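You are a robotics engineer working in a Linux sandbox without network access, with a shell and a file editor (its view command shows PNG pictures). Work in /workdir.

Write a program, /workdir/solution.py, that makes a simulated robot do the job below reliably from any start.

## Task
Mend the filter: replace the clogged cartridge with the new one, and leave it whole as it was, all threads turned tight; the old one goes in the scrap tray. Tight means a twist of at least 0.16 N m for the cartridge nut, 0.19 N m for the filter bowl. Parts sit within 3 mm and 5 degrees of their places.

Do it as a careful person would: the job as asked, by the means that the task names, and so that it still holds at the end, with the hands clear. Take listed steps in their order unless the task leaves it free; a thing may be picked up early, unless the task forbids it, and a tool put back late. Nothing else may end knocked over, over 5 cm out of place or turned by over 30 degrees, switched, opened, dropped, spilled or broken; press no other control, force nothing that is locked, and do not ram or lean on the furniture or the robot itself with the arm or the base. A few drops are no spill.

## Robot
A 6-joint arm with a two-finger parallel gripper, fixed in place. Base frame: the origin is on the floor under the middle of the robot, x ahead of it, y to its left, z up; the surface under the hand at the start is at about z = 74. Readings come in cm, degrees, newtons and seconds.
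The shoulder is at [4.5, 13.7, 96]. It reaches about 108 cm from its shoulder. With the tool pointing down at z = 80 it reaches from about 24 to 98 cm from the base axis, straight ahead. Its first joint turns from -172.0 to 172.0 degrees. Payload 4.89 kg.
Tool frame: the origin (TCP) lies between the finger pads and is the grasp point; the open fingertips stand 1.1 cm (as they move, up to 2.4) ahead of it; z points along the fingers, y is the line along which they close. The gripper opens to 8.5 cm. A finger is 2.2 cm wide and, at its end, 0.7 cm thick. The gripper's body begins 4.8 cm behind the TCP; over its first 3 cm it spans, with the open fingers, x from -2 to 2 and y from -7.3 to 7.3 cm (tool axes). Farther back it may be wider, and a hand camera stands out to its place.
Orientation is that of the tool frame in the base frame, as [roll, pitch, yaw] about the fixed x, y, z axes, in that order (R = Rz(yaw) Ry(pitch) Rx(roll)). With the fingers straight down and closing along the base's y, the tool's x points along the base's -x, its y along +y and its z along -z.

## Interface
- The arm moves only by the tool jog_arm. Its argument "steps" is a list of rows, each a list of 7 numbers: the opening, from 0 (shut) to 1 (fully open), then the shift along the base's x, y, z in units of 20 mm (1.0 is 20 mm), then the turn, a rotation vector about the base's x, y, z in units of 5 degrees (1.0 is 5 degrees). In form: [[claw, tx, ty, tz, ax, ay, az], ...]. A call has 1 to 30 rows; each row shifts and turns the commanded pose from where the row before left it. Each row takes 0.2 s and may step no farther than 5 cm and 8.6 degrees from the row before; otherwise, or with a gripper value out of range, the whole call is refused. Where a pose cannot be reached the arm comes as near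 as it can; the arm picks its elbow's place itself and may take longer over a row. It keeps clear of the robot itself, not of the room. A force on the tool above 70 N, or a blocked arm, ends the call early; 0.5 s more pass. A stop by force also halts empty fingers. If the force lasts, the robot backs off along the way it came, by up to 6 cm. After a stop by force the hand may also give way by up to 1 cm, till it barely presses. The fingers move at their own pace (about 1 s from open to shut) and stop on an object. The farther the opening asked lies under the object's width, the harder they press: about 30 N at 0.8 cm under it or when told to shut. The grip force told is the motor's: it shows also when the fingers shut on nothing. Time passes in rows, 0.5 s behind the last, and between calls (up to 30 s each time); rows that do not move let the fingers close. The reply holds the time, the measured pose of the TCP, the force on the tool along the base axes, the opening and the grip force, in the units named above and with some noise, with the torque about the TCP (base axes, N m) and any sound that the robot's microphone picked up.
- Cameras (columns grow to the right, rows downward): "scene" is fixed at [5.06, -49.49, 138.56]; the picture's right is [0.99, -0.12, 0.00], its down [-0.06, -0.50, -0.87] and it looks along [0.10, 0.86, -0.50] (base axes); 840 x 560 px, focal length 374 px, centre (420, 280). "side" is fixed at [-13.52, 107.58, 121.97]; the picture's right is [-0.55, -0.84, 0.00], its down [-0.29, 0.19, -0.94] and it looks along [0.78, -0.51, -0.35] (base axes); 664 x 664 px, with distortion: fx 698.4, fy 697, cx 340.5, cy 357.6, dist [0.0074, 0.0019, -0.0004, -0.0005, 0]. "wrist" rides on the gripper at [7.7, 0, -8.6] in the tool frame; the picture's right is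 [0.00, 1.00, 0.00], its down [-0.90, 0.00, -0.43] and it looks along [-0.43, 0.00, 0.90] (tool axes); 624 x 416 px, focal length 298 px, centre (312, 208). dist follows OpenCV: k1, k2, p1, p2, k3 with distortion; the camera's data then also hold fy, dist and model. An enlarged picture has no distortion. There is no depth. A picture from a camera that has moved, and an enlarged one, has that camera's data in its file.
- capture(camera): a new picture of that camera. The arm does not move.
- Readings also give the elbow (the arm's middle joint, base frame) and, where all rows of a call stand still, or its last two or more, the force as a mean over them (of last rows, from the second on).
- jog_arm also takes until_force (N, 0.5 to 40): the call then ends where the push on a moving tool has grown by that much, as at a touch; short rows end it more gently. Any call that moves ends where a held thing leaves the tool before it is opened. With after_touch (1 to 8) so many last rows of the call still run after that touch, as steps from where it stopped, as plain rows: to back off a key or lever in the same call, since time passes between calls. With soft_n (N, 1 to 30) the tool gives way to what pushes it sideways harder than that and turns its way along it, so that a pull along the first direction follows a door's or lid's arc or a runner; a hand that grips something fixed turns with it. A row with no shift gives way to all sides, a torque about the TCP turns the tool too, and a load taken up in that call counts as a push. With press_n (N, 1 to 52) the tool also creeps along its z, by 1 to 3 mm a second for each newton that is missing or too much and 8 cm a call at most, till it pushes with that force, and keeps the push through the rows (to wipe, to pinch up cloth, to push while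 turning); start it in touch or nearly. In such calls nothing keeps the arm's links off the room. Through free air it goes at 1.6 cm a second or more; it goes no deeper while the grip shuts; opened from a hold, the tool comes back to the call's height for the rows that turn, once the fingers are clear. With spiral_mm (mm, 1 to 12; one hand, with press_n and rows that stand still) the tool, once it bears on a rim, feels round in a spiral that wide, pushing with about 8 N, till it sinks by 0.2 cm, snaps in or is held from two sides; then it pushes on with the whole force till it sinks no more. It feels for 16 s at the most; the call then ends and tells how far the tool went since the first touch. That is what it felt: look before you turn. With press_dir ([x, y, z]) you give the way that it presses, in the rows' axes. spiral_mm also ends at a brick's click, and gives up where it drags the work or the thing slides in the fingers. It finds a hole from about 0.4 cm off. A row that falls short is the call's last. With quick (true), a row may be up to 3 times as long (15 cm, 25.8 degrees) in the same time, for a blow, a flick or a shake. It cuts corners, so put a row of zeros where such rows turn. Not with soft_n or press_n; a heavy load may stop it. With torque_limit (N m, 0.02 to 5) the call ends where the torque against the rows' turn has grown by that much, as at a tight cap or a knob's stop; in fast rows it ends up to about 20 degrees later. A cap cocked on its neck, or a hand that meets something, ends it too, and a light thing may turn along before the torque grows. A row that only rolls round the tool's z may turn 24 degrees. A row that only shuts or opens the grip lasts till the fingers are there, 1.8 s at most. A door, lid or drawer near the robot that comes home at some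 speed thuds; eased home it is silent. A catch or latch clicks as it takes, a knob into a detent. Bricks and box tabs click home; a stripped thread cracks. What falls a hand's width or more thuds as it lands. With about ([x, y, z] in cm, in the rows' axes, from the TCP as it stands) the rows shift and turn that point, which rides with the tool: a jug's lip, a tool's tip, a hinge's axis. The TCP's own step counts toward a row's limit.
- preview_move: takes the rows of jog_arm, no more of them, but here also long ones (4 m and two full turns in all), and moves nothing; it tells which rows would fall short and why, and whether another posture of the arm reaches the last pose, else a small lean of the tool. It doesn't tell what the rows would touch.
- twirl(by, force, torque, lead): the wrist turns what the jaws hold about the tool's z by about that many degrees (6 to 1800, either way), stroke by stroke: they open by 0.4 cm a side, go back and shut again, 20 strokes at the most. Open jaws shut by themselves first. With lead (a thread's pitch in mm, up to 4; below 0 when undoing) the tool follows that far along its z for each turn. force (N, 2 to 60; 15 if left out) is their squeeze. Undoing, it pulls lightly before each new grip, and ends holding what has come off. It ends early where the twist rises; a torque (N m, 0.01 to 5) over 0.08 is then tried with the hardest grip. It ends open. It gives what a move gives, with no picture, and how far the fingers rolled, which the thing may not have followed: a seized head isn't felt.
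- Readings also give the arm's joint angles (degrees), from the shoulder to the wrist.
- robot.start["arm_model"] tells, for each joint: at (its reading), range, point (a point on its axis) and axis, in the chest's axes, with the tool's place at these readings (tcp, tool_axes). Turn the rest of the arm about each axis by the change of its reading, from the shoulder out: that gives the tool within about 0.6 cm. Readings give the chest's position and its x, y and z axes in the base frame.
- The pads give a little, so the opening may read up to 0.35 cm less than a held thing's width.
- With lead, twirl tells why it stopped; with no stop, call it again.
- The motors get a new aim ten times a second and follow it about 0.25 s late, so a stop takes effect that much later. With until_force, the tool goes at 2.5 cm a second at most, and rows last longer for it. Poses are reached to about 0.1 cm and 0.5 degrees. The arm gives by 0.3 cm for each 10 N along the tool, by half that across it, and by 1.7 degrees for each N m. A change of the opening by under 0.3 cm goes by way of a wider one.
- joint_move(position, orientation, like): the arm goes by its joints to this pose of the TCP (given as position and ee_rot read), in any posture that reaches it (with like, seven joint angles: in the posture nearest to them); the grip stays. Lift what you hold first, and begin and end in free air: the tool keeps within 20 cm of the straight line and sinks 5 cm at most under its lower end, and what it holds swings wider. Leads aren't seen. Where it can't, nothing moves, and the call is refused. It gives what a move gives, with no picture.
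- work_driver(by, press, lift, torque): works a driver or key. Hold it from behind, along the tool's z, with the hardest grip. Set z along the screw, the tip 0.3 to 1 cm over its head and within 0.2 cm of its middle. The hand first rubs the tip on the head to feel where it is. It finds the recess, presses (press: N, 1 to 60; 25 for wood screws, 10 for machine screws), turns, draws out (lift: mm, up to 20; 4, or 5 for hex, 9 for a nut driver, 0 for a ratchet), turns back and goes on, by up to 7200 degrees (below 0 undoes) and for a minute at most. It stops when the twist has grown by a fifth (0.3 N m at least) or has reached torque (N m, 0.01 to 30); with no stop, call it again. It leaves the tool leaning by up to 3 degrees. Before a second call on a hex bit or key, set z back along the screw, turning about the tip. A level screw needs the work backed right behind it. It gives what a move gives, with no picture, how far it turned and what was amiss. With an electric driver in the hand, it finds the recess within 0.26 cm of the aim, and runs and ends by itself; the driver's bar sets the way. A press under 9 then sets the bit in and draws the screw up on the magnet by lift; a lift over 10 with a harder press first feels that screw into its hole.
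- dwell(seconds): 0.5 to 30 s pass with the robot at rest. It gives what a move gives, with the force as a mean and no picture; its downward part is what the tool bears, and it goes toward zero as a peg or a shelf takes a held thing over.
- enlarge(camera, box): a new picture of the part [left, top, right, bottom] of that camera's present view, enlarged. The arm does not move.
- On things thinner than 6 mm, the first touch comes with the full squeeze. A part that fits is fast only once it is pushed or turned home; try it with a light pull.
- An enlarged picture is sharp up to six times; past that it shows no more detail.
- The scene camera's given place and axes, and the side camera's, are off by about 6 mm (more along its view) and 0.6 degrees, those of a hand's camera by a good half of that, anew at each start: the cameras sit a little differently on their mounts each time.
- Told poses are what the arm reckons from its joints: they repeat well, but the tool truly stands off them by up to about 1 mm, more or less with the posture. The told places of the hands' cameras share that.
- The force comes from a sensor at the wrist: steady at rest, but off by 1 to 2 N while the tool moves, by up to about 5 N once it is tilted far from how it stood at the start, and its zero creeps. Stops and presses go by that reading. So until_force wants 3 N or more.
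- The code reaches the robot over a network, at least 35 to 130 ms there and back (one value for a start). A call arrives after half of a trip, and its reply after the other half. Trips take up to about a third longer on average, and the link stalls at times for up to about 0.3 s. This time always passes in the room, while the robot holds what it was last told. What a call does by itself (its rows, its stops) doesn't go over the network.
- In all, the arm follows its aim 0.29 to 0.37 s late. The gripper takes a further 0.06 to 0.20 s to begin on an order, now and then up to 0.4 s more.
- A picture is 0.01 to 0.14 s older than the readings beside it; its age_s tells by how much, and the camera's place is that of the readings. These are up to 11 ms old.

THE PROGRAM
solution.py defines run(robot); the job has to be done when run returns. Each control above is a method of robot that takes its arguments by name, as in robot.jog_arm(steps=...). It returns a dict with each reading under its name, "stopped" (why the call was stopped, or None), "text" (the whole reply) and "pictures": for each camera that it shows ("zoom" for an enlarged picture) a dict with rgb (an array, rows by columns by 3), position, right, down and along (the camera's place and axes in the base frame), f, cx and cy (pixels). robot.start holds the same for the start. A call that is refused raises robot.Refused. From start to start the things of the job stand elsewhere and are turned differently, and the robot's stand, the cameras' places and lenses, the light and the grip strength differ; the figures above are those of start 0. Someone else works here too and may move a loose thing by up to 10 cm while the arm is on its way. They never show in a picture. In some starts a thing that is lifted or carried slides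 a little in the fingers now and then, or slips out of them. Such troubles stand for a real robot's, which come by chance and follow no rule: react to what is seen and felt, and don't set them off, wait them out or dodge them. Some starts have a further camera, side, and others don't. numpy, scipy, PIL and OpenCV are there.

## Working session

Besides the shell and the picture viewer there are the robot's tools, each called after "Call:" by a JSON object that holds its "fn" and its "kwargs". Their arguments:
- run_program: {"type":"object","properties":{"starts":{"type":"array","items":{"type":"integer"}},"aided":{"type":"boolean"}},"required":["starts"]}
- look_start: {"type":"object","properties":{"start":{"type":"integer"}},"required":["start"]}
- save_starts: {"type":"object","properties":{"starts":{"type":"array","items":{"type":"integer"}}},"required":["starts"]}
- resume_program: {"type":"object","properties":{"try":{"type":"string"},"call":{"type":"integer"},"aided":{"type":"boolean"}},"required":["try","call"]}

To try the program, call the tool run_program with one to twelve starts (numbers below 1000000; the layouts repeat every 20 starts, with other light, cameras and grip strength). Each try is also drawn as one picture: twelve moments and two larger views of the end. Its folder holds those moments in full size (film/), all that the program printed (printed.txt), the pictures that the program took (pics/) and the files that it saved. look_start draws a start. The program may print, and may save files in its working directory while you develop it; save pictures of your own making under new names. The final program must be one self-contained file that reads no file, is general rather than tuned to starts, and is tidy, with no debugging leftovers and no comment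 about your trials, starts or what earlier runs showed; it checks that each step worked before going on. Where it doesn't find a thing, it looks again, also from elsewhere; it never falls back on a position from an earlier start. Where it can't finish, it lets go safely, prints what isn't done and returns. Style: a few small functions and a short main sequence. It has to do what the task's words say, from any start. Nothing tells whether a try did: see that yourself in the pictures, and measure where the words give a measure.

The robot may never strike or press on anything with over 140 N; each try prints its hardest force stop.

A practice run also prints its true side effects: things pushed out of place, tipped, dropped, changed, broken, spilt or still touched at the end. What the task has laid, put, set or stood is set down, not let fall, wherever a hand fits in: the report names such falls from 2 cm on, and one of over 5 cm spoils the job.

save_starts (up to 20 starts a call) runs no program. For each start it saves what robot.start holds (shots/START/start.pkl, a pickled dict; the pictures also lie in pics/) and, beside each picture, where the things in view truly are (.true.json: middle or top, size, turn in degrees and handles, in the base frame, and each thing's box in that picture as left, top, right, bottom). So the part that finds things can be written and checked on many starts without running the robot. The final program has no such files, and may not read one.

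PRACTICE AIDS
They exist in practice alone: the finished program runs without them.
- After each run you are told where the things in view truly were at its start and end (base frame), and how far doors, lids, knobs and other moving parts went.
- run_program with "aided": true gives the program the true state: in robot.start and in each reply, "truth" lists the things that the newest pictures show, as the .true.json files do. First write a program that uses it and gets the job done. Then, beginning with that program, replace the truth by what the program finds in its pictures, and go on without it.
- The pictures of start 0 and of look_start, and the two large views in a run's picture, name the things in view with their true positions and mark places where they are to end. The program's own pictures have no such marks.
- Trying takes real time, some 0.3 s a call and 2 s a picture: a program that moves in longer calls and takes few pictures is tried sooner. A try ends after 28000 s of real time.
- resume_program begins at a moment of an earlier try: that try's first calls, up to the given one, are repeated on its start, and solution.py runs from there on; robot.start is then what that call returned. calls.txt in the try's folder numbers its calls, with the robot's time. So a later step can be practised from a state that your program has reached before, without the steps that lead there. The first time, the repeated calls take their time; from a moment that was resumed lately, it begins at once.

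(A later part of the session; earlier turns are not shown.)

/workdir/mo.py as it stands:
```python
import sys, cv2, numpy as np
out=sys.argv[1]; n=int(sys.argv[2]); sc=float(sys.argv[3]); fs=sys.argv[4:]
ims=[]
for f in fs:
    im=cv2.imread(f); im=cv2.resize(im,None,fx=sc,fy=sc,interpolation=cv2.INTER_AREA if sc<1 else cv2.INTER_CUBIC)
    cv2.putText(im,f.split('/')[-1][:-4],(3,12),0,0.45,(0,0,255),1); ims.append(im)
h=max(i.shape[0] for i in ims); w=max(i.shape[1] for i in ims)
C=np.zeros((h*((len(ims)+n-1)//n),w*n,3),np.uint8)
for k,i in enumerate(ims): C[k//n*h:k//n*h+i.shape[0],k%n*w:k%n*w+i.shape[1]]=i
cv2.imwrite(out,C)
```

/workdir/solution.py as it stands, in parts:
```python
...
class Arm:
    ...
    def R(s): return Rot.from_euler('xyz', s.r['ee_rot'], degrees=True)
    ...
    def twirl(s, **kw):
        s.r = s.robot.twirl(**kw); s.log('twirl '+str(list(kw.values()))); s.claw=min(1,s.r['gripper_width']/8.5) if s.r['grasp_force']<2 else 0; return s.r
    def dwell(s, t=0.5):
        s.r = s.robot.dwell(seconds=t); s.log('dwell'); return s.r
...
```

Call:
{"fn": "resume_program", "kwargs": {"try": "011_start0", "call": 225, "aided": true}}

```text
start 0: the program ran to its end; ended at 695 s after 17 calls; force stops 0; side effects: none; picture: runs/012_start0/film.png
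truly, at the start (base frame, cm): new cartridge middle [59.7, 44.3, 76.7], turned 164.0 degrees; cartridge nut middle [62.9, 55.9, 83.8], turned -45.0 degrees; filter bowl middle [62.9, 55.9, 81.8], turned -45.0 degrees; clogged cartridge middle [62.9, 55.9, 80.1], turned -45.0 degrees; scrap top [52.3, 76.4, 74.4], turned -42.0 degrees
truly, at the end (base frame, cm): new cartridge middle [63.0, 55.9, 80.1], turned 164.0 degrees; cartridge nut middle [62.9, 55.9, 83.8], turned 150.0 degrees; filter bowl middle [62.9, 55.9, 81.8], turned 51.0 degrees; clogged cartridge middle [52.2, 76.4, 77.1], turned -50.0 degrees; scrap top [52.3, 76.4, 74.4], turned -42.0 degrees; scrap tray middle [52.3, 76.4, 75.7], turned -42.0 degrees; leaflet middle [69.6, 93.4, 87.3], turned -43.0 degrees
```

```bash
cd /workdir; cat runs/012*/log.txt | tr '\n' '|' | sed 's/ \[\]//g'
```

```text
28.7 0.14 72.0 5.51 23.9|26.8 0.16 70.0 5.51 24.0|24.7 0.18 68.0 5.51 24.1|22.7 0.23 66.0 5.51 23.9|20.6 0.18 64.0 5.51 23.9|18.8 0.27 62.0 5.51 23.0|16.8 0.29 60.0 5.51 24.0|14.8 0.33 58.0 5.51 23.8|12.8 0.34 56.0 5.51 23.6|10.9 0.34 54.0 5.51 23.6|8.9 0.34 52.0 5.51 24.2|7.1 0.46 51.0 5.51 24.2|5.2 0.49 51.0 5.51 28.8|3.1 0.54 51.0 5.48 28.7|1.0 0.42 51.0 5.45 27.5|0.1 0.89 51.0 5.45 27.0|grip t695.1 p[62.98, 55.84, 84.17] lean-0.1,0.0 yaw-1.5 F[1.0, -0.0, -0.6] Tz0.0 w7.25 g0|        filter bowl [62.9, 55.9, 81.8] 51.0 0 [77.4, 86.2]|
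```

```bash
mkdir -p /workdir/dev; cd /workdir; cat > dev/aided.py <<'E'
import json
from collections import namedtuple
import numpy as np, cv2
from scipy.spatial.transform import Rotation
LOG=open('log.txt','w',buffering=1)
def L(*a): print(*a,file=LOG)
SKIP=("joints allow a turn about the tool's z of",'time_s','position','ee_rot','force','torque','gripper_width','grasp_force','joint angles','elbow','chest position','chest axes','mean force')
BENCH = 74.0
Part = namedtuple('Part', 'name width height grip seat pitch turns twist')
BOWL = Part('filter bowl', 5.5, 8.8, 6.3, 3.4, 0.2, 3, 0.35)
NUT = Part('cartridge nut', 2.45, 1.8, 2.55, 8.9, 0.1, 6, 0.3)
OLD = Part('clogged cartridge', 3.4, 5.5, 4.7, 3.4, 0, 0, 0)
NEW = OLD._replace(name='new cartridge')
class Stuck(Exception): pass
def attitude(yaw, tilt=0.0):
    return Rotation.from_euler('yz', [180 - tilt, yaw], degrees=True)
class Hand:
    def __init__(self, robot):
        self.robot, self.now = robot, robot.start
        self.opening = 1.0; self.tilt=0; self.held=None; self.T={}; self.n=0
        self.resync(); self.log('start')
    def log(s,tag):
        r=s.now
        for t in r['truth']: s.T[t['name']]=t
        extra=[l[:70] for l in r['text'].split('\n') if l.split(':')[0] not in SKIP]
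        h=''
        if s.held:
            t=s.T[s.held.name]; R=Rotation.from_euler('xyz',r['ee_rot'],degrees=True)
            h=f"HELD {s.held.name} {np.round(R.inv().apply(np.array(t['centre'])-s.position),1).tolist()} tilt{t['tilt']} at{t['centre']}"
        L(f"{s.n} {tag} t{r['time_s']} p{r['position']} F{r.get('mean force',r['force'])} Tz{r['torque'][2]} w{r['gripper_width']} g{r['grasp_force']:.0f}",h,*extra)
    @property
    def position(self): return np.array(self.now['position'], float)
    @property
    def middle(self): return self.now['joint angles'][0]
    def resync(self):
        self.aim = self.position
        self.rotation = Rotation.from_euler('xyz', self.now['ee_rot'], degrees=True)
        x, y, _ = self.rotation.apply([0, 1, 0])
        joints = self.now['joint angles']
        rough = joints[0] - joints[-1]
        self.yaw = rough + (np.degrees(np.arctan2(-x, y)) - rough + 180) % 360 - 180
    def send(self, shifts, turns, tag='', **options):
        rows = [[float(v) for v in (self.opening, *np.divide(s, 2), *np.divide(t, 5))] for s, t in zip(shifts, turns)]
        self.now = self.robot.jog_arm(steps=rows, **options); self.n+=1
        self.log(tag)
        return self.now['stopped']
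    def move(self, to=None, yaw=None, pace=2.5, turn=8.0, **options):
        to = self.aim if to is None else np.array(to, float)
        yaw = self.yaw if yaw is None else yaw
        start, shift = self.aim, to - self.aim
        count = int(max(1, np.ceil(np.linalg.norm(shift) / pace), np.ceil(abs(yaw - self.yaw) / turn)))
        poses = [self.rotation] + [attitude(y) for y in np.linspace(self.yaw, yaw, count + 1)[1:]]
        turns = [(b * a.inv()).as_rotvec(degrees=True) for a, b in zip(poses, poses[1:])]
        for first in range(0, count, 30):
            chunk = turns[first:first + 30]
            if self.send([shift / count] * len(chunk), chunk, 'move', **options):
                if "row's line" in self.now['stopped'] or "row's line" in self.now['text']:
                    self.aim = start + shift * ((self.position - start) @ shift) / (shift @ shift)
                    self.rotation=poses[-1]
                else: self.resync()
                return False
        self.aim, self.yaw, self.rotation = to, yaw, poses[-1]
        return True
    def rise(self, by, **o): return self.move(self.aim + [0, 0, by], **o)
    def grip(self, width):
        self.opening = min(1.0, width / 8.5)
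        self.send([np.zeros(3)], [np.zeros(3)], 'grip')
        return self.now['gripper_width']
    def look(s,tag):
        r=s.robot.capture(camera='wrist'); s.n+=1
        for t in r['truth']: s.T[t['name']]=t
        p=r['pictures']['wrist']
        cv2.imwrite(f'v_{s.n:03d}_{tag}.png',p['rgb'][...,::-1])
        json.dump({'cam':{k:np.asarray(v).tolist() for k,v in p.items() if k!='rgb'},'truth':s.T,'position':r['position'],'ee_rot':r['ee_rot'],'w':r['gripper_width']},open(f'v_{s.n:03d}_{tag}.json','w'))
    def where(s,name):
        t=s.T[name]; return np.array(t.get('centre',t.get('top')),float)
def bearing(xy): return np.degrees(np.arctan2(xy[1],xy[0]))
def feel_axis(hand, xy):
    z = BENCH + BOWL.seat + BOWL.grip
    hand.move([*xy, z + 6], bearing(xy)); hand.move([*xy, z], pace=0.5, until_force=8)
    for k in range(4):
        hand.move(yaw=bearing(xy) - 90 * (k % 2), turn=23)
        hand.move([*xy,z])
        hand.grip(0)
        across = hand.rotation.apply([0, 1, 0])[:2]
        xy = xy + across * ((hand.position[:2] - xy) @ across)
        hand.grip(BOWL.width + 1.6)
    return xy
def stroke(hand, part, by, step, **o):
    for _ in range(3):
        hand.rise(part.pitch*by/3/360)
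        if not hand.move(yaw=hand.yaw+by/3, turn=step, **o): return False
    return True
def unscrew(hand, axis, part):
    z = BENCH + part.seat + part.grip
    hand.grip(part.width + 1.6)
    hand.move([*axis, max(z,hand.aim[2])]); hand.move([*axis, z+1]); hand.move([*axis, z],pace=0.5,until_force=8)
    for k in range(part.turns + 3):
        hand.move(yaw=hand.middle - 160, turn=23)
        hand.grip(0); hand.held=part
        stroke(hand, part, 320, 20, torque_limit=1.0)
        z = hand.aim[2]; z0=hand.position[2]
        if k>=part.turns-1:
            hand.rise(0.5)
            if hand.position[2]-z0>0.25: return
            hand.rise(-0.5)
        hand.held=None
        hand.grip(part.width + 1.6)
    raise Stuck('unscrew')
def check(hand,part):
    if abs(hand.now['gripper_width']-part.width)>0.4:
        hand.robot.dwell(seconds=2); hand.look('lost'); L('LOST',hand.T[part.name]); raise Stuck('lost '+part.name)
def carry(hand, part, xy, yaw=None):
    z=BENCH+11.8+part.grip
    hand.move([*hand.aim[:2],z],pace=1.5); check(hand,part)
    hand.move([*xy,z], bearing(xy) if yaw is None else yaw); check(hand,part)
    hand.look('held_'+part.name.split()[-1])
def set_down(hand, part, floor):
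    hand.move([*hand.aim[:2],floor+part.grip+1.5],pace=1.5); check(hand,part)
    hand.rise(-2.5,pace=0.12,until_force=4); check(hand,part)
    hand.grip(part.width+2); hand.held=None
    hand.move([*hand.aim[:2],92])
def pick(hand, part, off):
    xy=hand.where(part.name)[:2]+off
    hand.move([*hand.aim[:2],94]); hand.grip(8.5)
    hand.move([*xy,94], bearing(xy)); hand.look('over_'+part.name.split()[-1])
    new=hand.where(part.name)[:2]+off
    if np.linalg.norm(new-xy)>0.5:
        L('MOVED',xy,new); xy=new
    hand.move([*xy,92], bearing(xy)+45); hand.look('over_'+part.name.split()[-1])
    hand.grip(part.width+2.2)
    z=BENCH+part.grip
    hand.move([*xy,BENCH+part.height+3]); hand.move([*xy,z],pace=0.5,until_force=6)
    hand.grip(0); hand.grip(part.width+1.6); hand.move(yaw=hand.yaw-90,turn=23); hand.held=part; hand.grip(0); check(hand,part)
    hand.look('grip_'+part.name.split()[-1])
def seat(hand, part, axis):
    z=BENCH+part.seat+part.grip+part.pitch*part.turns
    hand.rise(z-0.6-hand.aim[2],pace=0.25,until_force=5); check(hand,part)
    L('SEAT',part.name,round(hand.position[2]-z,2))
    if hand.position[2]-z>0.2 and hand.where(part.name)[2]-part.height/2>z-part.grip+0.15: raise Stuck('seat '+part.name)
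def screw(hand, part, axis):
    hand.rise(-0.1)
    for k in range(part.turns+3):
        if not stroke(hand, part, hand.middle-160-hand.yaw, 12, torque_limit=0.1): break
        hand.held=None
        hand.grip(part.width+1.6); hand.move(yaw=hand.middle+160,turn=23); hand.grip(0)
    hand.held=part
    hand.now=hand.robot.twirl(by=150,force=30,torque=part.twist,lead=part.pitch*10); hand.n+=1; hand.log('twirl'); hand.resync(); hand.held=None
    hand.opening=min(1,(part.width+1.6)/8.5)
    hand.move([*axis,94])
def run(robot):
    hand=Hand(robot)
    try:
        F=hand.where(BOWL.name)[:2]; u=F/np.linalg.norm(F); v=np.array([-u[1],u[0]])
        hand.move([*hand.aim[:2],112]); hand.move([*(u*60),115],bearing(F)); hand.look('survey')
        hand.move([*(F-u*10),108],bearing(F)); hand.look('survey')
        hand.move([*F,96],bearing(F)); hand.look('filter')
        axis=feel_axis(hand,F); off=axis-F; L('OFF',off)
        C=hand.where(NEW.name)[:2]
        spots=[F-u*15+v*s for s in (0,-12,12)]+[F-u*3-v*15]
        spots=[s for s in spots if np.linalg.norm(s-C)>10]
        unscrew(hand,axis,BOWL); carry(hand,BOWL,spots[0]); set_down(hand,BOWL,BENCH)
        unscrew(hand,axis,NUT); carry(hand,NUT,spots[1]); set_down(hand,NUT,BENCH)
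        hand.grip(5.2); hand.move([*axis,92],bearing(axis)); hand.look('old'); hand.move([*axis,BENCH+OLD.seat+OLD.grip],pace=1); hand.held=OLD; hand.grip(0)
        carry(hand,OLD,hand.where('scrap')[:2],48); set_down(hand,OLD,74.4)
        pick(hand,NEW,off); carry(hand,NEW,axis); seat(hand,NEW,axis); hand.grip(5); hand.held=None
        for part in (NUT,BOWL):
            pick(hand,part,off); carry(hand,part,axis,bearing(axis)+140); seat(hand,part,axis); screw(hand,part,axis)
        hand.move([*(F-u*10),105],bearing(F)); hand.look('end')
        print('done')
    except Stuck as e:
        print('STUCK',e)
E
cp dev/aided.py solution.py
```

```text
(no output)
```

Call:
{"fn": "run_program", "kwargs": {"starts": [1,2,3,4,5,6,7,8], "aided": true}}

```text
start 1: the program crashed; ended at 4 s after 3 calls; force stops 0; side effects: none; picture: runs/013_start1/film.png
truly, at the start (base frame, cm): new cartridge middle [79.4, 37.8, 76.7], turned 1.0 degrees; cartridge nut middle [62.9, 41.7, 83.8], turned -45.0 degrees; filter bowl middle [62.9, 41.7, 81.8], turned -45.0 degrees; clogged cartridge middle [62.9, 41.7, 80.1], turned -45.0 degrees; scrap top [52.3, 62.2, 74.4], turned -42.0 degrees
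truly, at the end (base frame, cm): new cartridge middle [79.4, 37.8, 76.7], turned 1.0 degrees; cartridge nut middle [62.9, 41.7, 83.8], turned -45.0 degrees; filter bowl middle [62.9, 41.7, 81.8], turned -45.0 degrees; clogged cartridge middle [62.9, 41.7, 80.1], turned -45.0 degrees; scrap top [52.3, 62.2, 74.4], turned -42.0 degrees
Traceback (most recent call last):
  File "solution.py", line 155, in run
    hand.move([*hand.aim[:2],112]); hand.move([*(u*60),115],bearing(F)); hand.look('survey')
                                                                         ~~~~~~~~~^^^^^^^^^^
  File "solution.py", line 74, in look
    json.dump({'cam':{k:np.asarray(v).tolist() for k,v in p.items() if k!='rgb'},'truth':s.T,'position':r['position'],'ee_rot':r['ee_rot'],'w':r['gripper_width']},open(f'v_{s.n:03d}_{tag}.json','w'))
                                                                                                        ~^^^^^^^^^^^^
KeyError: 'position'

start 2: the program crashed; ended at 6 s after 3 calls; force stops 0; side effects: none; picture: runs/013_start2/film.png
truly, at the start (base frame, cm): new cartridge middle [89.3, 33.8, 76.7], turned 28.0 degrees; cartridge nut middle [70.0, 41.7, 83.8], turned -45.0 degrees; filter bowl middle [70.0, 41.7, 81.8], turned -45.0 degrees; clogged cartridge middle [70.0, 41.7, 80.1], turned -45.0 degrees; scrap top [59.4, 62.2, 74.4], turned -42.0 degrees
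truly, at the end (base frame, cm): new cartridge middle [89.3, 33.8, 76.7], turned 28.0 degrees; cartridge nut middle [70.0, 41.7, 83.8], turned -45.0 degrees; filter bowl middle [70.0, 41.7, 81.8], turned -45.0 degrees; clogged cartridge middle [70.0, 41.7, 80.1], turned -45.0 degrees; scrap top [59.4, 62.2, 74.4], turned -42.0 degrees
Traceback (most recent call last):
  File "solution.py", line 155, in run
    hand.move([*hand.aim[:2],112]); hand.move([*(u*60),115],bearing(F)); hand.look('survey')
                                                                         ~~~~~~~~~^^^^^^^^^^
  File "solution.py", line 74, in look
    json.dump({'cam':{k:np.asarray(v).tolist() for k,v in p.items() if k!='rgb'},'truth':s.T,'position':r['position'],'ee_rot':r['ee_rot'],'w':r['gripper_width']},open(f'v_{s.n:03d}_{tag}.json','w'))
                                                                                                        ~^^^^^^^^^^^^
KeyError: 'position'

start 3: the program crashed; ended at 5 s after 3 calls; force stops 0; side effects: none; picture: runs/013_start3/film.png
truly, at the start (base frame, cm): new cartridge middle [69.4, 24.3, 76.7], turned -125.0 degrees; cartridge nut middle [66.5, 45.3, 83.8], turned -45.0 degrees; filter bowl middle [66.5, 45.3, 81.8], turned -45.0 degrees; clogged cartridge middle [66.5, 45.3, 80.1], turned -45.0 degrees; scrap top [55.9, 65.8, 74.4], turned -42.0 degrees
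truly, at the end (base frame, cm): new cartridge middle [69.4, 24.3, 76.7], turned -125.0 degrees; cartridge nut middle [66.5, 45.3, 83.8], turned -45.0 degrees; filter bowl middle [66.5, 45.3, 81.8], turned -45.0 degrees; clogged cartridge middle [66.5, 45.3, 80.1], turned -45.0 degrees; scrap top [55.9, 65.8, 74.4], turned -42.0 degrees
Traceback (most recent call last):
  File "solution.py", line 155, in run
    hand.move([*hand.aim[:2],112]); hand.move([*(u*60),115],bearing(F)); hand.look('survey')
                                                                         ~~~~~~~~~^^^^^^^^^^
  File "solution.py", line 74, in look
    json.dump({'cam':{k:np.asarray(v).tolist() for k,v in p.items() if k!='rgb'},'truth':s.T,'position':r['position'],'ee_rot':r['ee_rot'],'w':r['gripper_width']},open(f'v_{s.n:03d}_{tag}.json','w'))
                                                                                                        ~^^^^^^^^^^^^
KeyError: 'position'

start 4: the program crashed; ended at 4 s after 3 calls; force stops 0; side effects: none; picture: runs/013_start4/film.png
truly, at the start (base frame, cm): new cartridge middle [84.3, 40.1, 76.7], turned 127.0 degrees; cartridge nut middle [66.5, 45.3, 83.8], turned -45.0 degrees; filter bowl middle [66.5, 45.3, 81.8], turned -45.0 degrees; clogged cartridge middle [66.5, 45.3, 80.1], turned -45.0 degrees; scrap top [55.8, 65.8, 74.4], turned -42.0 degrees
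truly, at the end (base frame, cm): new cartridge middle [84.3, 40.1, 76.7], turned 127.0 degrees; cartridge nut middle [66.5, 45.3, 83.8], turned -45.0 degrees; filter bowl middle [66.5, 45.3, 81.8], turned -45.0 degrees; clogged cartridge middle [66.5, 45.3, 80.1], turned -45.0 degrees; scrap top [55.8, 65.8, 74.4], turned -42.0 degrees
Traceback (most recent call last):
  File "solution.py", line 155, in run
    hand.move([*hand.aim[:2],112]); hand.move([*(u*60),115],bearing(F)); hand.look('survey')
                                                                         ~~~~~~~~~^^^^^^^^^^
  File "solution.py", line 74, in look
    json.dump({'cam':{k:np.asarray(v).tolist() for k,v in p.items() if k!='rgb'},'truth':s.T,'position':r['position'],'ee_rot':r['ee_rot'],'w':r['gripper_width']},open(f'v_{s.n:03d}_{tag}.json','w'))
                                                                                                        ~^^^^^^^^^^^^
KeyError: 'position'

start 5: the program crashed; ended at 4 s after 3 calls; force stops 0; side effects: none; picture: runs/013_start5/film.png
truly, at the start (base frame, cm): new cartridge middle [71.3, 35.8, 76.7], turned 94.0 degrees; cartridge nut middle [77.1, 41.7, 83.8], turned -45.0 degrees; filter bowl middle [77.1, 41.7, 81.8], turned -45.0 degrees; clogged cartridge middle [77.1, 41.7, 80.1], turned -45.0 degrees; scrap top [66.5, 62.2, 74.4], turned -42.0 degrees
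truly, at the end (base frame, cm): new cartridge middle [71.3, 35.8, 76.7], turned 94.0 degrees; cartridge nut middle [77.1, 41.7, 83.8], turned -45.0 degrees; filter bowl middle [77.1, 41.7, 81.8], turned -45.0 degrees; clogged cartridge middle [77.1, 41.7, 80.1], turned -45.0 degrees; scrap top [66.5, 62.2, 74.4], turned -42.0 degrees
Traceback (most recent call last):
  File "solution.py", line 155, in run
    hand.move([*hand.aim[:2],112]); hand.move([*(u*60),115],bearing(F)); hand.look('survey')
                                                                         ~~~~~~~~~^^^^^^^^^^
  File "solution.py", line 74, in look
    json.dump({'cam':{k:np.asarray(v).tolist() for k,v in p.items() if k!='rgb'},'truth':s.T,'position':r['position'],'ee_rot':r['ee_rot'],'w':r['gripper_width']},open(f'v_{s.n:03d}_{tag}.json','w'))
                                                                                                        ~^^^^^^^^^^^^
KeyError: 'position'

start 6: the program crashed; ended at 3 s after 3 calls; force stops 0; side effects: none; picture: runs/013_start6/film.png
truly, at the start (base frame, cm): new cartridge middle [78.2, 31.6, 76.7], turned 150.0 degrees; cartridge nut middle [70.0, 48.8, 83.8], turned -45.0 degrees; filter bowl middle [70.0, 48.8, 81.8], turned -45.0 degrees; clogged cartridge middle [70.0, 48.8, 80.1], turned -45.0 degrees; scrap top [59.4, 69.3, 74.4], turned -42.0 degrees
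truly, at the end (base frame, cm): new cartridge middle [78.2, 31.6, 76.7], turned 150.0 degrees; cartridge nut middle [70.0, 48.8, 83.8], turned -45.0 degrees; filter bowl middle [70.0, 48.8, 81.8], turned -45.0 degrees; clogged cartridge middle [70.0, 48.8, 80.1], turned -45.0 degrees; scrap top [59.4, 69.3, 74.4], turned -42.0 degrees
Traceback (most recent call last):
  File "solution.py", line 155, in run
    hand.move([*hand.aim[:2],112]); hand.move([*(u*60),115],bearing(F)); hand.look('survey')
                                                                         ~~~~~~~~~^^^^^^^^^^
  File "solution.py", line 74, in look
    json.dump({'cam':{k:np.asarray(v).tolist() for k,v in p.items() if k!='rgb'},'truth':s.T,'position':r['position'],'ee_rot':r['ee_rot'],'w':r['gripper_width']},open(f'v_{s.n:03d}_{tag}.json','w'))
                                                                                                        ~^^^^^^^^^^^^
KeyError: 'position'

start 7: the program crashed; ended at 3 s after 3 calls; force stops 0; side effects: none; picture: runs/013_start7/film.png
truly, at the start (base frame, cm): new cartridge middle [75.4, 30.3, 76.7], turned 71.0 degrees; cartridge nut middle [62.9, 41.7, 83.8], turned -45.0 degrees; filter bowl middle [62.9, 41.7, 81.8], turned -45.0 degrees; clogged cartridge middle [62.9, 41.7, 80.1], turned -45.0 degrees; scrap top [52.3, 62.2, 74.4], turned -42.0 degrees
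truly, at the end (base frame, cm): new cartridge middle [75.4, 30.3, 76.7], turned 71.0 degrees; cartridge nut middle [62.9, 41.7, 83.8], turned -45.0 degrees; filter bowl middle [62.9, 41.7, 81.8], turned -45.0 degrees; clogged cartridge middle [62.9, 41.7, 80.1], turned -45.0 degrees; scrap top [52.3, 62.2, 74.4], turned -42.0 degrees
Traceback (most recent call last):
  File "solution.py", line 155, in run
    hand.move([*hand.aim[:2],112]); hand.move([*(u*60),115],bearing(F)); hand.look('survey')
                                                                         ~~~~~~~~~^^^^^^^^^^
  File "solution.py", line 74, in look
    json.dump({'cam':{k:np.asarray(v).tolist() for k,v in p.items() if k!='rgb'},'truth':s.T,'position':r['position'],'ee_rot':r['ee_rot'],'w':r['gripper_width']},open(f'v_{s.n:03d}_{tag}.json','w'))
                                                                                                        ~^^^^^^^^^^^^
KeyError: 'position'

start 8: the program crashed; ended at 4 s after 3 calls; force stops 0; side effects: none; picture: runs/013_start8/film.png
truly, at the start (base frame, cm): new cartridge middle [50.4, 42.6, 76.7], turned 165.0 degrees; cartridge nut middle [62.9, 34.7, 83.8], turned -45.0 degrees; filter bowl middle [62.9, 34.7, 81.8], turned -45.0 degrees; clogged cartridge middle [62.9, 34.7, 80.1], turned -45.0 degrees; scrap top [52.3, 55.2, 74.4], turned -42.0 degrees
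truly, at the end (base frame, cm): new cartridge middle [50.4, 42.6, 76.7], turned 165.0 degrees; cartridge nut middle [62.9, 34.7, 83.8], turned -45.0 degrees; filter bowl middle [62.9, 34.7, 81.8], turned -45.0 degrees; clogged cartridge middle [62.9, 34.7, 80.1], turned -45.0 degrees; scrap top [52.3, 55.2, 74.4], turned -42.0 degrees
Traceback (most recent call last):
  File "solution.py", line 155, in run
    hand.move([*hand.aim[:2],112]); hand.move([*(u*60),115],bearing(F)); hand.look('survey')
                                                                         ~~~~~~~~~^^^^^^^^^^
  File "solution.py", line 74, in look
    json.dump({'cam':{k:np.asarray(v).tolist() for k,v in p.items() if k!='rgb'},'truth':s.T,'position':r['position'],'ee_rot':r['ee_rot'],'w':r['gripper_width']},open(f'v_{s.n:03d}_{tag}.json','w'))
                                                                                                        ~^^^^^^^^^^^^
KeyError: 'position'
```

```bash
cd /workdir; sed -i "s/'position':r\['position'\],'ee_rot':r\['ee_rot'\],'w':r\['gripper_width'\]/'position':s.now['position'],'ee_rot':s.now['ee_rot'],'w':s.now['gripper_width']/" dev/aided.py; cp dev/aided.py solution.py
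```

```text
(no output)
```

Call:
{"fn": "run_program", "kwargs": {"starts": [1], "aided": true}}

```text
start 1: the program ran to its end; ended at 300 s after 180 calls; force stops 0; side effects: vf new is still touched; picture: runs/014_start1/film.png
truly, at the start (base frame, cm): new cartridge middle [79.4, 37.8, 76.7], turned 1.0 degrees; cartridge nut middle [62.9, 41.7, 83.8], turned -45.0 degrees; filter bowl middle [62.9, 41.7, 81.8], turned -45.0 degrees; clogged cartridge middle [62.9, 41.7, 80.1], turned -45.0 degrees; scrap top [52.3, 62.2, 74.4], turned -42.0 degrees
truly, at the end (base frame, cm): new cartridge middle [63.0, 41.8, 86.4], turned 53.0 degrees; cartridge nut middle [57.1, 23.5, 74.9], turned -111.0 degrees; filter bowl middle [50.4, 33.4, 78.4], turned 4.0 degrees; clogged cartridge middle [52.3, 62.2, 77.1], turned -27.0 degrees; scrap top [52.3, 62.2, 74.4], turned -42.0 degrees; scrap tray middle [52.3, 62.2, 75.7], turned -42.0 degrees; leaflet middle [80.7, 76.5, 87.3], turned -44.0 degrees
STUCK seat new cartridge
```

```bash
cd /workdir; cat > dev/slips.py <<'E'
import sys,re,numpy as np
for d in sys.argv[1:]:
    print('==',d); last=None
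    for l in open(d+'/log.txt'):
        if l.startswith(('LOST','MOVED','SEAT','OFF')): print('  ',l.strip()[:200]); continue
        m=re.search(r'HELD (.*?) (\[.*?\]) tilt(\S+)',l)
        if 'twirl' in l: print('  ',re.sub(r' p\[.*HELD','',l.strip())[:230])
        elif re.search('stopped|sound|reach|left',l) and 'force on the tool changed' not in l and 'torque grew' not in l: print('  !',l.strip()[:260])
        if m:
            o=np.array(eval(m[2])); cur=(m[1],o,float(m[3]))
            if last and last[0]==m[1] and (np.abs(o-last[1]).max()>0.21 or abs(cur[2]-last[2])>1.5): print('   SLIDE',last[1],last[2],l.strip()[:200])
            last=cur
        else: last=None
E
python3 dev/slips.py runs/014*
```

```text
== runs/014_start1
   OFF [0.04455429 0.03313093]
   SEAT new cartridge 6.27
```

```bash
cd /workdir; tail -9 runs/014*/log.txt | cut -c1-220; ls runs/014*/*.png; python3 mo.py m.png 4 0.7 runs/014*/v_*.png
```

```text
171 move t286.2 p[79.55, 37.96, 78.67] F[-0.2, 0.3, 0.1] Tz0.0 w5.6 g0 
172 grip t287.8 p[79.55, 37.96, 78.69] F[-0.42, 0.35, 0.34] Tz-0.01 w3.33 g39 
173 grip t289.1 p[79.55, 37.97, 78.69] F[-0.42, 0.25, 0.34] Tz0.0 w5.04 g0 
174 move t290.7 p[79.56, 37.97, 78.71] F[-0.5, 0.0, 0.2] Tz0.0 w5.04 g0 
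175 grip t292.2 p[79.56, 37.97, 78.71] F[-0.4, 0.2, 0.43] Tz-0.01 w3.33 g39 HELD new cartridge [0.1, 0.0, 1.9] tilt0 at[79.5, 38.0, 76.8]
177 move t294.7 p[79.53, 37.98, 90.44] F[-0.9, 0.4, -0.6] Tz-0.01 w3.33 g39 HELD new cartridge [0.0, 0.0, 1.9] tilt0 at[79.5, 38.0, 88.5]
178 move t296.8 p[63.02, 41.87, 90.45] F[-0.6, -0.4, 0.1] Tz0.0 w3.33 g39 HELD new cartridge [-0.0, 0.0, 2.0] tilt0 at[63.0, 41.9, 88.5]
180 move t299.8 p[63.0, 41.83, 88.37] F[-0.6, 0.2, -0.1] Tz-0.02 w3.33 g39 HELD new cartridge [0.0, -0.0, 2.0] tilt0 at[63.0, 41.8, 86.4] stopped in row 11: the force on the tool changed by as much as was ask
SEAT new cartridge 6.27
runs/014_start1/film.png
runs/014_start1/v_003_survey.png
runs/014_start1/v_005_survey.png
runs/014_start1/v_007_filter.png
runs/014_start1/v_070_held_bowl.png
runs/014_start1/v_146_held_nut.png
runs/014_start1/v_153_old.png
runs/014_start1/v_158_held_cartridge.png
runs/014_start1/v_166_over_cartridge.png
runs/014_start1/v_168_over_cartridge.png
runs/014_start1/v_176_grip_cartridge.png
runs/014_start1/v_179_held_cartridge.png
```

View /workdir/m.png

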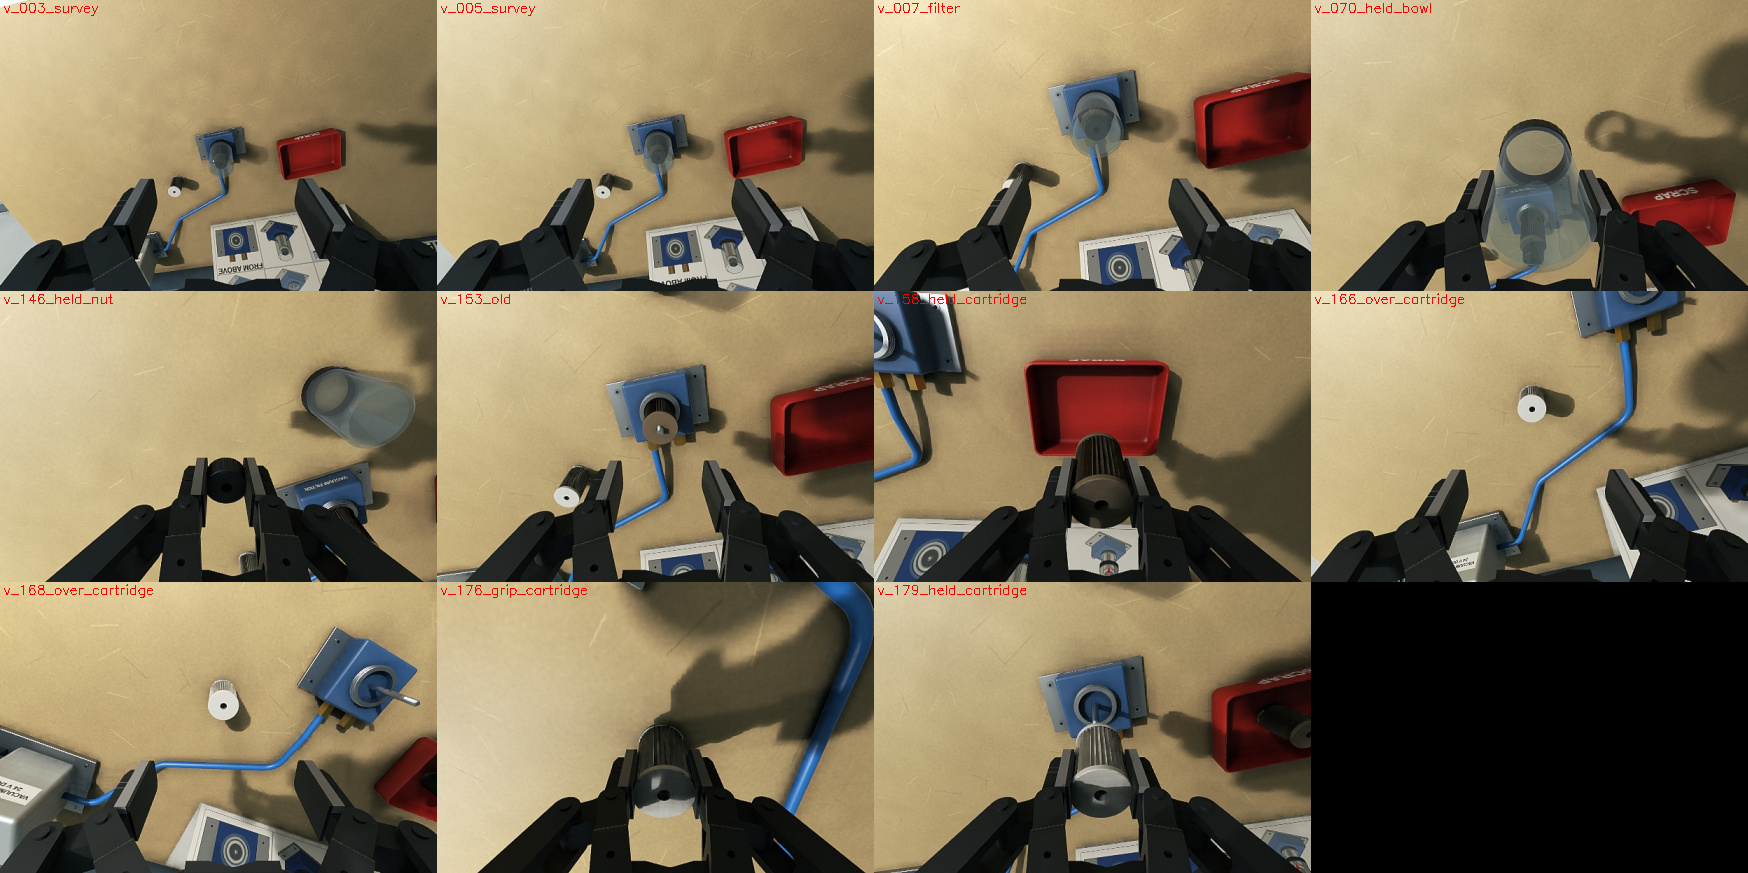

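```bash
cd /workdir; awk 'NR>=6 && NR<=36 || NR>=62 && NR<=76 || NR>=140 && NR<=166' runs/014*/log.txt | sed 's/, /,/g; s/HELD.*at\[/at[/; s/ t[0-9.]* / /' | cut -c1-110
```

```text
8 move p[62.89,41.69,89.7] F[-0.6,0.5,0.7] Tz0.01 w8.51 g0 
9 move p[62.93,41.74,83.75] F[-0.2,0.4,0.3] Tz0.0 w8.51 g0 
10 move p[62.92,41.74,83.75] F[-0.02,0.3,0.41] Tz0.0 w8.51 g0 
11 move p[62.92,41.73,83.75] F[-0.02,0.39,0.34] Tz0.01 w8.51 g0 
12 grip p[62.93,41.72,83.77] F[0.04,0.11,1.78] Tz0.0 w5.43 g38 
13 grip p[62.92,41.73,83.66] F[-0.08,0.15,0.61] Tz0.01 w7.11 g0 
14 move p[62.9,41.73,83.66] F[0.1,0.3,-0.1] Tz0.01 w7.17 g0 
15 move p[62.91,41.73,83.67] F[-0.22,0.37,0.06] Tz0.01 w7.17 g0 
16 grip p[62.93,41.74,83.7] F[0.05,0.32,0.16] Tz0.0 w5.57 g38 
17 grip p[62.93,41.75,83.7] F[-0.16,0.18,0.12] Tz0.01 w7.17 g0 
18 move p[62.89,41.7,83.71] F[-0.3,0.4,0.7] Tz0.01 w7.17 g0 
19 move p[62.96,41.76,83.74] F[0.0,0.4,0.4] Tz0.01 w7.17 g0 
20 grip p[62.97,41.75,83.77] F[-0.08,0.11,1.5] Tz-0.01 w5.43 g38 
21 grip p[62.96,41.75,83.69] F[0.09,0.07,0.56] Tz0.0 w7.17 g0 
22 move p[62.95,41.74,83.69] F[0.4,0.2,0.0] Tz0.0 w7.17 g0 
23 move p[62.96,41.75,83.7] F[0.28,0.22,-0.17] Tz0.0 w7.17 g0 
24 grip p[62.94,41.74,83.73] F[-0.05,0.29,0.28] Tz-0.01 w5.57 g38 
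25 grip p[62.94,41.74,83.73] F[-0.06,0.38,0.16] Tz0.0 w7.11 g0 
OFF [0.04455429 0.03313093]
26 grip p[62.94,41.74,83.72] F[0.06,0.32,0.13] Tz0.0 w7.11 g0 
27 move p[62.94,41.74,83.72] F[0.0,0.1,0.0] Tz-0.01 w7.11 g0 
28 move p[62.92,41.76,84.67] F[-0.3,0.2,0.3] Tz0.0 w7.11 g0 
29 move p[62.93,41.76,83.71] F[-0.2,0.4,0.3] Tz0.02 w7.11 g0 
30 move p[62.98,41.7,83.7] F[-0.2,0.1,0.4] Tz0.01 w7.17 g0 
31 grip p[62.95,41.74,83.72] F[-0.03,0.55,0.65] Tz0.02 w5.57 g38 
32 move p[62.95,41.74,83.72] F[-0.2,0.1,0.3] Tz0.01 w5.57 g39 at[62.9,41.7,81.8]
33 move p[62.94,41.76,83.8] F[-0.2,0.4,0.4] Tz-0.04 w5.57 g38 at[62.9,41.7,81.9]
34 move p[62.94,41.76,83.8] F[0.2,0.5,0.2] Tz0.0 w5.57 g38 at[62.9,41.7,81.9]
35 move p[62.9,41.73,83.85] F[-0.3,0.1,0.4] Tz-0.06 w5.57 g38 at[62.9,41.7,81.9]
36 move p[62.9,41.73,83.85] F[0.0,-0.2,0.3] Tz0.01 w5.57 g38 at[62.9,41.7,81.9]
37 move p[62.95,41.72,83.93] F[0.6,0.2,0.6] Tz-0.05 w5.57 g39 at[62.9,41.7,82.0]
63 move p[62.92,41.75,84.34] F[-0.4,0.1,0.4] Tz0.01 w5.49 g38 at[62.9,41.7,82.4]
64 move p[62.92,41.76,84.35] F[0.2,-0.2,0.6] Tz0.01 w5.49 g38 at[62.9,41.7,82.4]
65 move p[62.91,41.76,84.35] F[-0.1,0.2,0.3] Tz0.01 w5.49 g37 at[62.9,41.8,82.4]
66 move p[62.91,41.77,84.35] F[-0.1,-0.2,0.1] Tz0.0 w5.49 g37 at[62.9,41.8,82.4]
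67 move p[62.93,41.74,84.92] F[-0.2,0.1,-1.0] Tz0.0 w5.49 g38 at[62.9,41.8,83.0]
68 move p[62.98,41.75,92.1] F[-0.5,-0.1,-0.5] Tz0.0 w5.49 g37 at[63.0,41.7,90.2]
69 move p[50.41,33.39,92.1] F[-0.3,0.5,0.0] Tz0.01 w5.49 g37 at[50.4,33.4,90.2]
71 move p[50.41,33.41,81.86] F[0.1,-0.1,-0.4] Tz0.01 w5.49 g38 at[50.4,33.4,79.9]
72 move p[50.4,33.36,80.34] F[0.0,0.0,0.7] Tz0.02 w5.49 g38 at[50.4,33.4,78.4] stopped in row 16: the force on
73 grip p[50.4,33.36,80.34] F[-0.26,0.0,0.37] Tz0.03 w7.48 g0 at[50.4,33.4,78.4]
74 move p[50.36,33.37,92.04] F[0.0,0.0,0.0] Tz-0.01 w7.48 g0 
75 grip p[50.37,33.38,92.04] F[0.07,0.04,-0.1] Tz-0.01 w4.09 g0 
76 move p[62.91,41.72,92.0] F[-0.1,0.0,0.3] Tz0.0 w4.09 g0 
77 move p[62.94,41.74,86.46] F[0.2,0.6,0.8] Tz0.02 w4.09 g0 
78 move p[62.9,41.74,85.41] F[-0.2,-0.1,0.6] Tz0.01 w4.09 g0 
142 move p[62.93,41.74,86.06] F[-0.4,0.2,0.3] Tz0.0 w2.49 g39 at[62.9,41.7,84.4]
143 move p[62.94,41.72,86.57] F[0.2,0.2,0.0] Tz-0.01 w2.49 g39 at[62.9,41.7,84.9]
144 move p[62.9,41.7,88.33] F[-0.4,-0.2,-0.2] Tz-0.01 w2.49 g38 at[62.9,41.7,86.7]
145 move p[57.1,23.41,88.32] F[-0.3,0.3,0.0] Tz0.01 w2.44 g38 at[57.1,23.4,86.8]
147 move p[57.08,23.46,78.02] F[-0.2,0.3,0.4] Tz-0.01 w2.44 g39 at[57.1,23.5,76.6]
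148 move p[57.07,23.46,76.41] F[0.2,0.2,0.5] Tz0.02 w2.44 g39 at[57.1,23.5,75.0] stopped in row 16: the force 
149 grip p[57.07,23.47,76.41] F[-0.13,0.32,0.43] Tz0.01 w4.48 g0 at[57.1,23.5,74.9]
150 move p[57.07,23.49,92.05] F[-0.5,0.5,0.0] Tz0.0 w4.48 g0 
151 grip p[57.08,23.49,92.04] F[-0.36,0.32,-0.1] Tz-0.01 w5.21 g0 
152 move p[62.94,41.78,92.04] F[0.1,0.1,0.1] Tz-0.01 w5.21 g0 
154 move p[63.02,41.77,82.1] F[-0.5,0.0,0.5] Tz0.01 w5.21 g0 
155 grip p[63.02,41.78,82.13] F[-0.54,0.08,0.66] Tz0.02 w3.33 g39 at[62.9,41.7,80.2]
156 move p[62.96,41.76,90.55] F[-0.6,0.1,-0.1] Tz-0.01 w3.28 g39 at[62.9,41.7,88.8]
157 move p[52.34,62.25,90.55] F[0.1,-0.5,-0.1] Tz0.0 w3.28 g39 at[52.3,62.2,88.8]
159 move p[52.33,62.26,80.66] F[-0.2,-0.1,0.4] Tz0.01 w3.28 g39 at[52.3,62.2,78.9]
160 move p[52.38,62.27,78.95] F[0.0,0.3,0.9] Tz0.01 w3.28 g39 at[52.3,62.2,77.2] stopped in row 18: the force 
161 grip p[52.38,62.27,78.95] F[-0.03,0.39,0.41] Tz0.01 w5.4 g0 at[52.3,62.2,77.1]
162 move p[52.35,62.25,91.94] F[-0.6,0.4,-0.5] Tz0.0 w5.4 g0 
163 move p[52.37,62.26,93.95] F[-0.7,0.3,-0.2] Tz0.0 w5.4 g0 
164 grip p[52.37,62.27,93.98] F[-0.45,0.23,-0.01] Tz0.0 w8.48 g0 
165 move p[79.54,37.97,93.97] F[-0.4,0.4,0.2] Tz-0.01 w8.48 g0 
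167 move p[79.57,37.99,91.95] F[-0.3,0.8,0.4] Tz0.0 w8.48 g0 
169 grip p[79.55,38.01,91.97] F[-0.57,0.44,0.43] Tz0.0 w5.6 g0 
170 move p[79.54,37.97,82.42] F[-0.1,0.0,0.6] Tz-0.01 w5.6 g0 
171 move p[79.55,37.96,78.67] F[-0.2,0.3,0.1] Tz0.0 w5.6 g0 
172 grip p[79.55,37.96,78.69] F[-0.42,0.35,0.34] Tz-0.01 w3.33 g39 
173 grip p[79.55,37.97,78.69] F[-0.42,0.25,0.34] Tz0.0 w5.04 g0 
```

```bash
cd /workdir; cat > e9.py <<'E'
def run(robot):
    hand=Hand(robot); hand.opening=0; hand.held=NEW
    hand.send([np.zeros(3)]*3,[np.zeros(3)]*3,'spiral',press_n=6,spiral_mm=4)
    L(hand.now['text'].split('chest axes')[1]); L(hand.now['ee_rot'])
    hand.resync()
    hand.send([np.zeros(3)]*3,[np.zeros(3)]*3,'still')
    hand.rise(7.5,pace=1)
    for dx,dy in ((0.1,0),(0,-0.12),(-0.2,0.2)):
        hand.move([62.94+dx,41.73+dy,89.5]); hand.rise(-7.9,pace=0.25,until_force=5)
        if hand.position[2]>85:
            hand.send([np.zeros(3)]*3,[np.zeros(3)]*3,'spiral',press_n=6,spiral_mm=4)
            L(hand.now['text'].split('chest axes')[1]); hand.resync()
        hand.move([*hand.aim[:2],89.5],pace=1)
E
cat dev/aided.py e9.py > solution.py
```

```text
(no output)
```

Call:
{"fn": "resume_program", "kwargs": {"try": "014_start1", "call": 180, "aided": true}}

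```text
start 1: the program ran to its end; ended at 347 s after 14 calls; force stops 0; side effects: vf new is still touched; picture: runs/015_start1/film.png
truly, at the start (base frame, cm): new cartridge middle [79.4, 37.8, 76.7], turned 1.0 degrees; cartridge nut middle [62.9, 41.7, 83.8], turned -45.0 degrees; filter bowl middle [62.9, 41.7, 81.8], turned -45.0 degrees; clogged cartridge middle [62.9, 41.7, 80.1], turned -45.0 degrees; scrap top [52.3, 62.2, 74.4], turned -42.0 degrees
truly, at the end (base frame, cm): new cartridge middle [62.8, 41.7, 87.5], turned 52.0 degrees; cartridge nut middle [57.1, 23.5, 74.9], turned -111.0 degrees; filter bowl middle [50.4, 33.4, 78.4], turned 4.0 degrees; clogged cartridge middle [52.3, 62.2, 77.1], turned -27.0 degrees; scrap top [52.3, 62.2, 74.4], turned -42.0 degrees; scrap tray middle [52.3, 62.2, 75.7], turned -42.0 degrees; leaflet middle [80.7, 76.5, 87.3], turned -44.0 degrees
```

```bash
cd /workdir; cat runs/015*/log.txt | grep -v '^:' | sed 's/, /,/g; s/HELD new cartridge//' | cut -c1-260
```

```text
0 start t299.8 p[63.02,41.84,88.36] F[-0.6,0.2,-0.1] Tz-0.02 w3.33 g39  stopped in row 11: the force on the tool changed by as much as was ask
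1 spiral t307.1 p[62.96,41.76,82.13] F[-1.04,-0.18,1.16] Tz0.0 w3.33 g39  [0.1,-0.0,1.9] tilt1 at[62.9,41.7,80.2] the tool went since the first touch: [-0.06,-0.08,-5.02] stopped in row 3: it sank and bears again,or is held from two sides; 
stopped in row 3: it sank and bears again,or is held from two sides; the commanded pose is now the measured one
[-179.9,-0.5,-146.3]
2 still t308.4 p[62.97,41.76,82.13] F[-1.0,0.43,0.22] Tz0.01 w3.33 g39  [0.1,-0.0,1.9] tilt1 at[62.9,41.7,80.2]
3 move t310.8 p[62.95,41.76,89.66] F[-0.3,0.5,-0.2] Tz-0.01 w3.33 g39  [0.0,0.1,2.0] tilt0 at[62.9,41.8,87.7]
4 move t311.8 p[63.04,41.67,89.55] F[-0.3,0.5,-0.5] Tz0.0 w3.33 g39  [0.0,0.0,2.0] tilt0 at[63.0,41.7,87.6]
5 move t318.5 p[62.98,41.74,82.12] F[-0.5,0.2,2.6] Tz-0.01 w3.33 g39  [0.0,-0.0,1.9] tilt0 at[63.0,41.7,80.2]
6 move t319.7 p[62.97,41.74,82.12] F[-0.6,0.5,0.6] Tz0.01 w3.33 g38  [-0.0,-0.1,1.9] tilt0 at[63.0,41.7,80.2] stopped in row 2: the force on the tool changed by as much as was aske
7 move t322.0 p[63.02,41.72,89.44] F[-0.3,0.0,-0.7] Tz-0.01 w3.33 g39  [0.0,-0.0,1.9] tilt0 at[63.0,41.7,87.5]
8 move t323.0 p[62.97,41.65,89.42] F[-0.8,0.5,0.0] Tz-0.01 w3.33 g39  [0.0,-0.1,1.9] tilt0 at[63.0,41.6,87.5]
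9 move t330.0 p[62.93,41.65,82.11] F[-0.6,1.3,0.9] Tz0.02 w3.33 g39  [-0.0,0.1,1.9] tilt0 at[62.9,41.7,80.2] stopped in row 30: the force on the tool changed by as much as was ask
10 move t332.4 p[62.95,41.59,89.46] F[-0.6,0.7,-0.2] Tz0.0 w3.33 g39  [0.0,0.0,2.0] tilt0 at[62.9,41.6,87.5]
11 move t333.4 p[62.74,41.87,89.44] F[-0.4,0.6,0.1] Tz-0.01 w3.33 g39  [0.0,0.0,1.9] tilt0 at[62.7,41.9,87.5]
12 move t335.4 p[62.75,41.93,88.41] F[-0.7,0.5,0.2] Tz0.02 w3.33 g39  [-0.0,-0.1,1.9] tilt0 at[62.8,41.9,86.5] stopped in row 7: the force on the tool changed by as much as was aske
13 spiral t344.9 p[62.88,41.74,82.13] F[-0.91,0.25,2.43] Tz0.0 w3.33 g38  [0.0,-0.0,1.9] tilt0 at[62.9,41.7,80.2] the tool went since the first touch: [0.11,-0.18,-6.3] stopped in row 3: it sank and bears again,or is held from two sides; 
stopped in row 3: it sank and bears again,or is held from two sides; the commanded pose is now the measured one
14 move t347.3 p[62.84,41.73,89.45] F[-0.8,0.2,-0.2] Tz-0.01 w3.33 g38  [0.0,0.0,2.0] tilt0 at[62.8,41.7,87.5]
```

```bash
cd /workdir; python3 - <<'E'
s=open('dev/aided.py').read()
s=s.replace("""    def rise(self""","""    def settle(self):
        for _ in range(4):
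            miss = self.aim - self.position
            if np.linalg.norm(miss[:2]) < 0.06: return
            self.send([miss*0.8],[np.zeros(3)],'settle')
    def rise(self""")
s=s.replace("""    hand.rise(z-0.6-hand.aim[2],pace=0.25,until_force=5); check(hand,part)
""","""    hand.settle()
    hand.rise(z-0.6-hand.aim[2],pace=0.25,until_force=5); check(hand,part)
    if hand.position[2]-z>0.2:
        L('SEAT spiral',part.name,round(hand.position[2]-z,2))
        hand.send([np.zeros(3)]*3,[np.zeros(3)]*3,'spiral',press_n=6,spiral_mm=5); hand.resync(); check(hand,part)
""")
s=s.replace("hand.move([*axis, z+1]);","hand.move([*axis, z+1]); hand.settle();")
s=s.replace("hand.look('old');","hand.look('old'); hand.settle();")
s=s.replace("""    for _ in range(3):
        hand.rise(part.pitch*by/3/360)
        if not hand.move(yaw=hand.yaw+by/3, turn=step, **o): return False
    return True""","""    hand.rise(part.pitch*by/2/360)
    if not hand.move(yaw=hand.yaw+by, turn=step, **o): return False
    hand.rise(part.pitch*by/2/360)
    return True""")
open('dev/aided.py','w').write(s)
E
cp dev/aided.py solution.py
```

```text
(no output)
```

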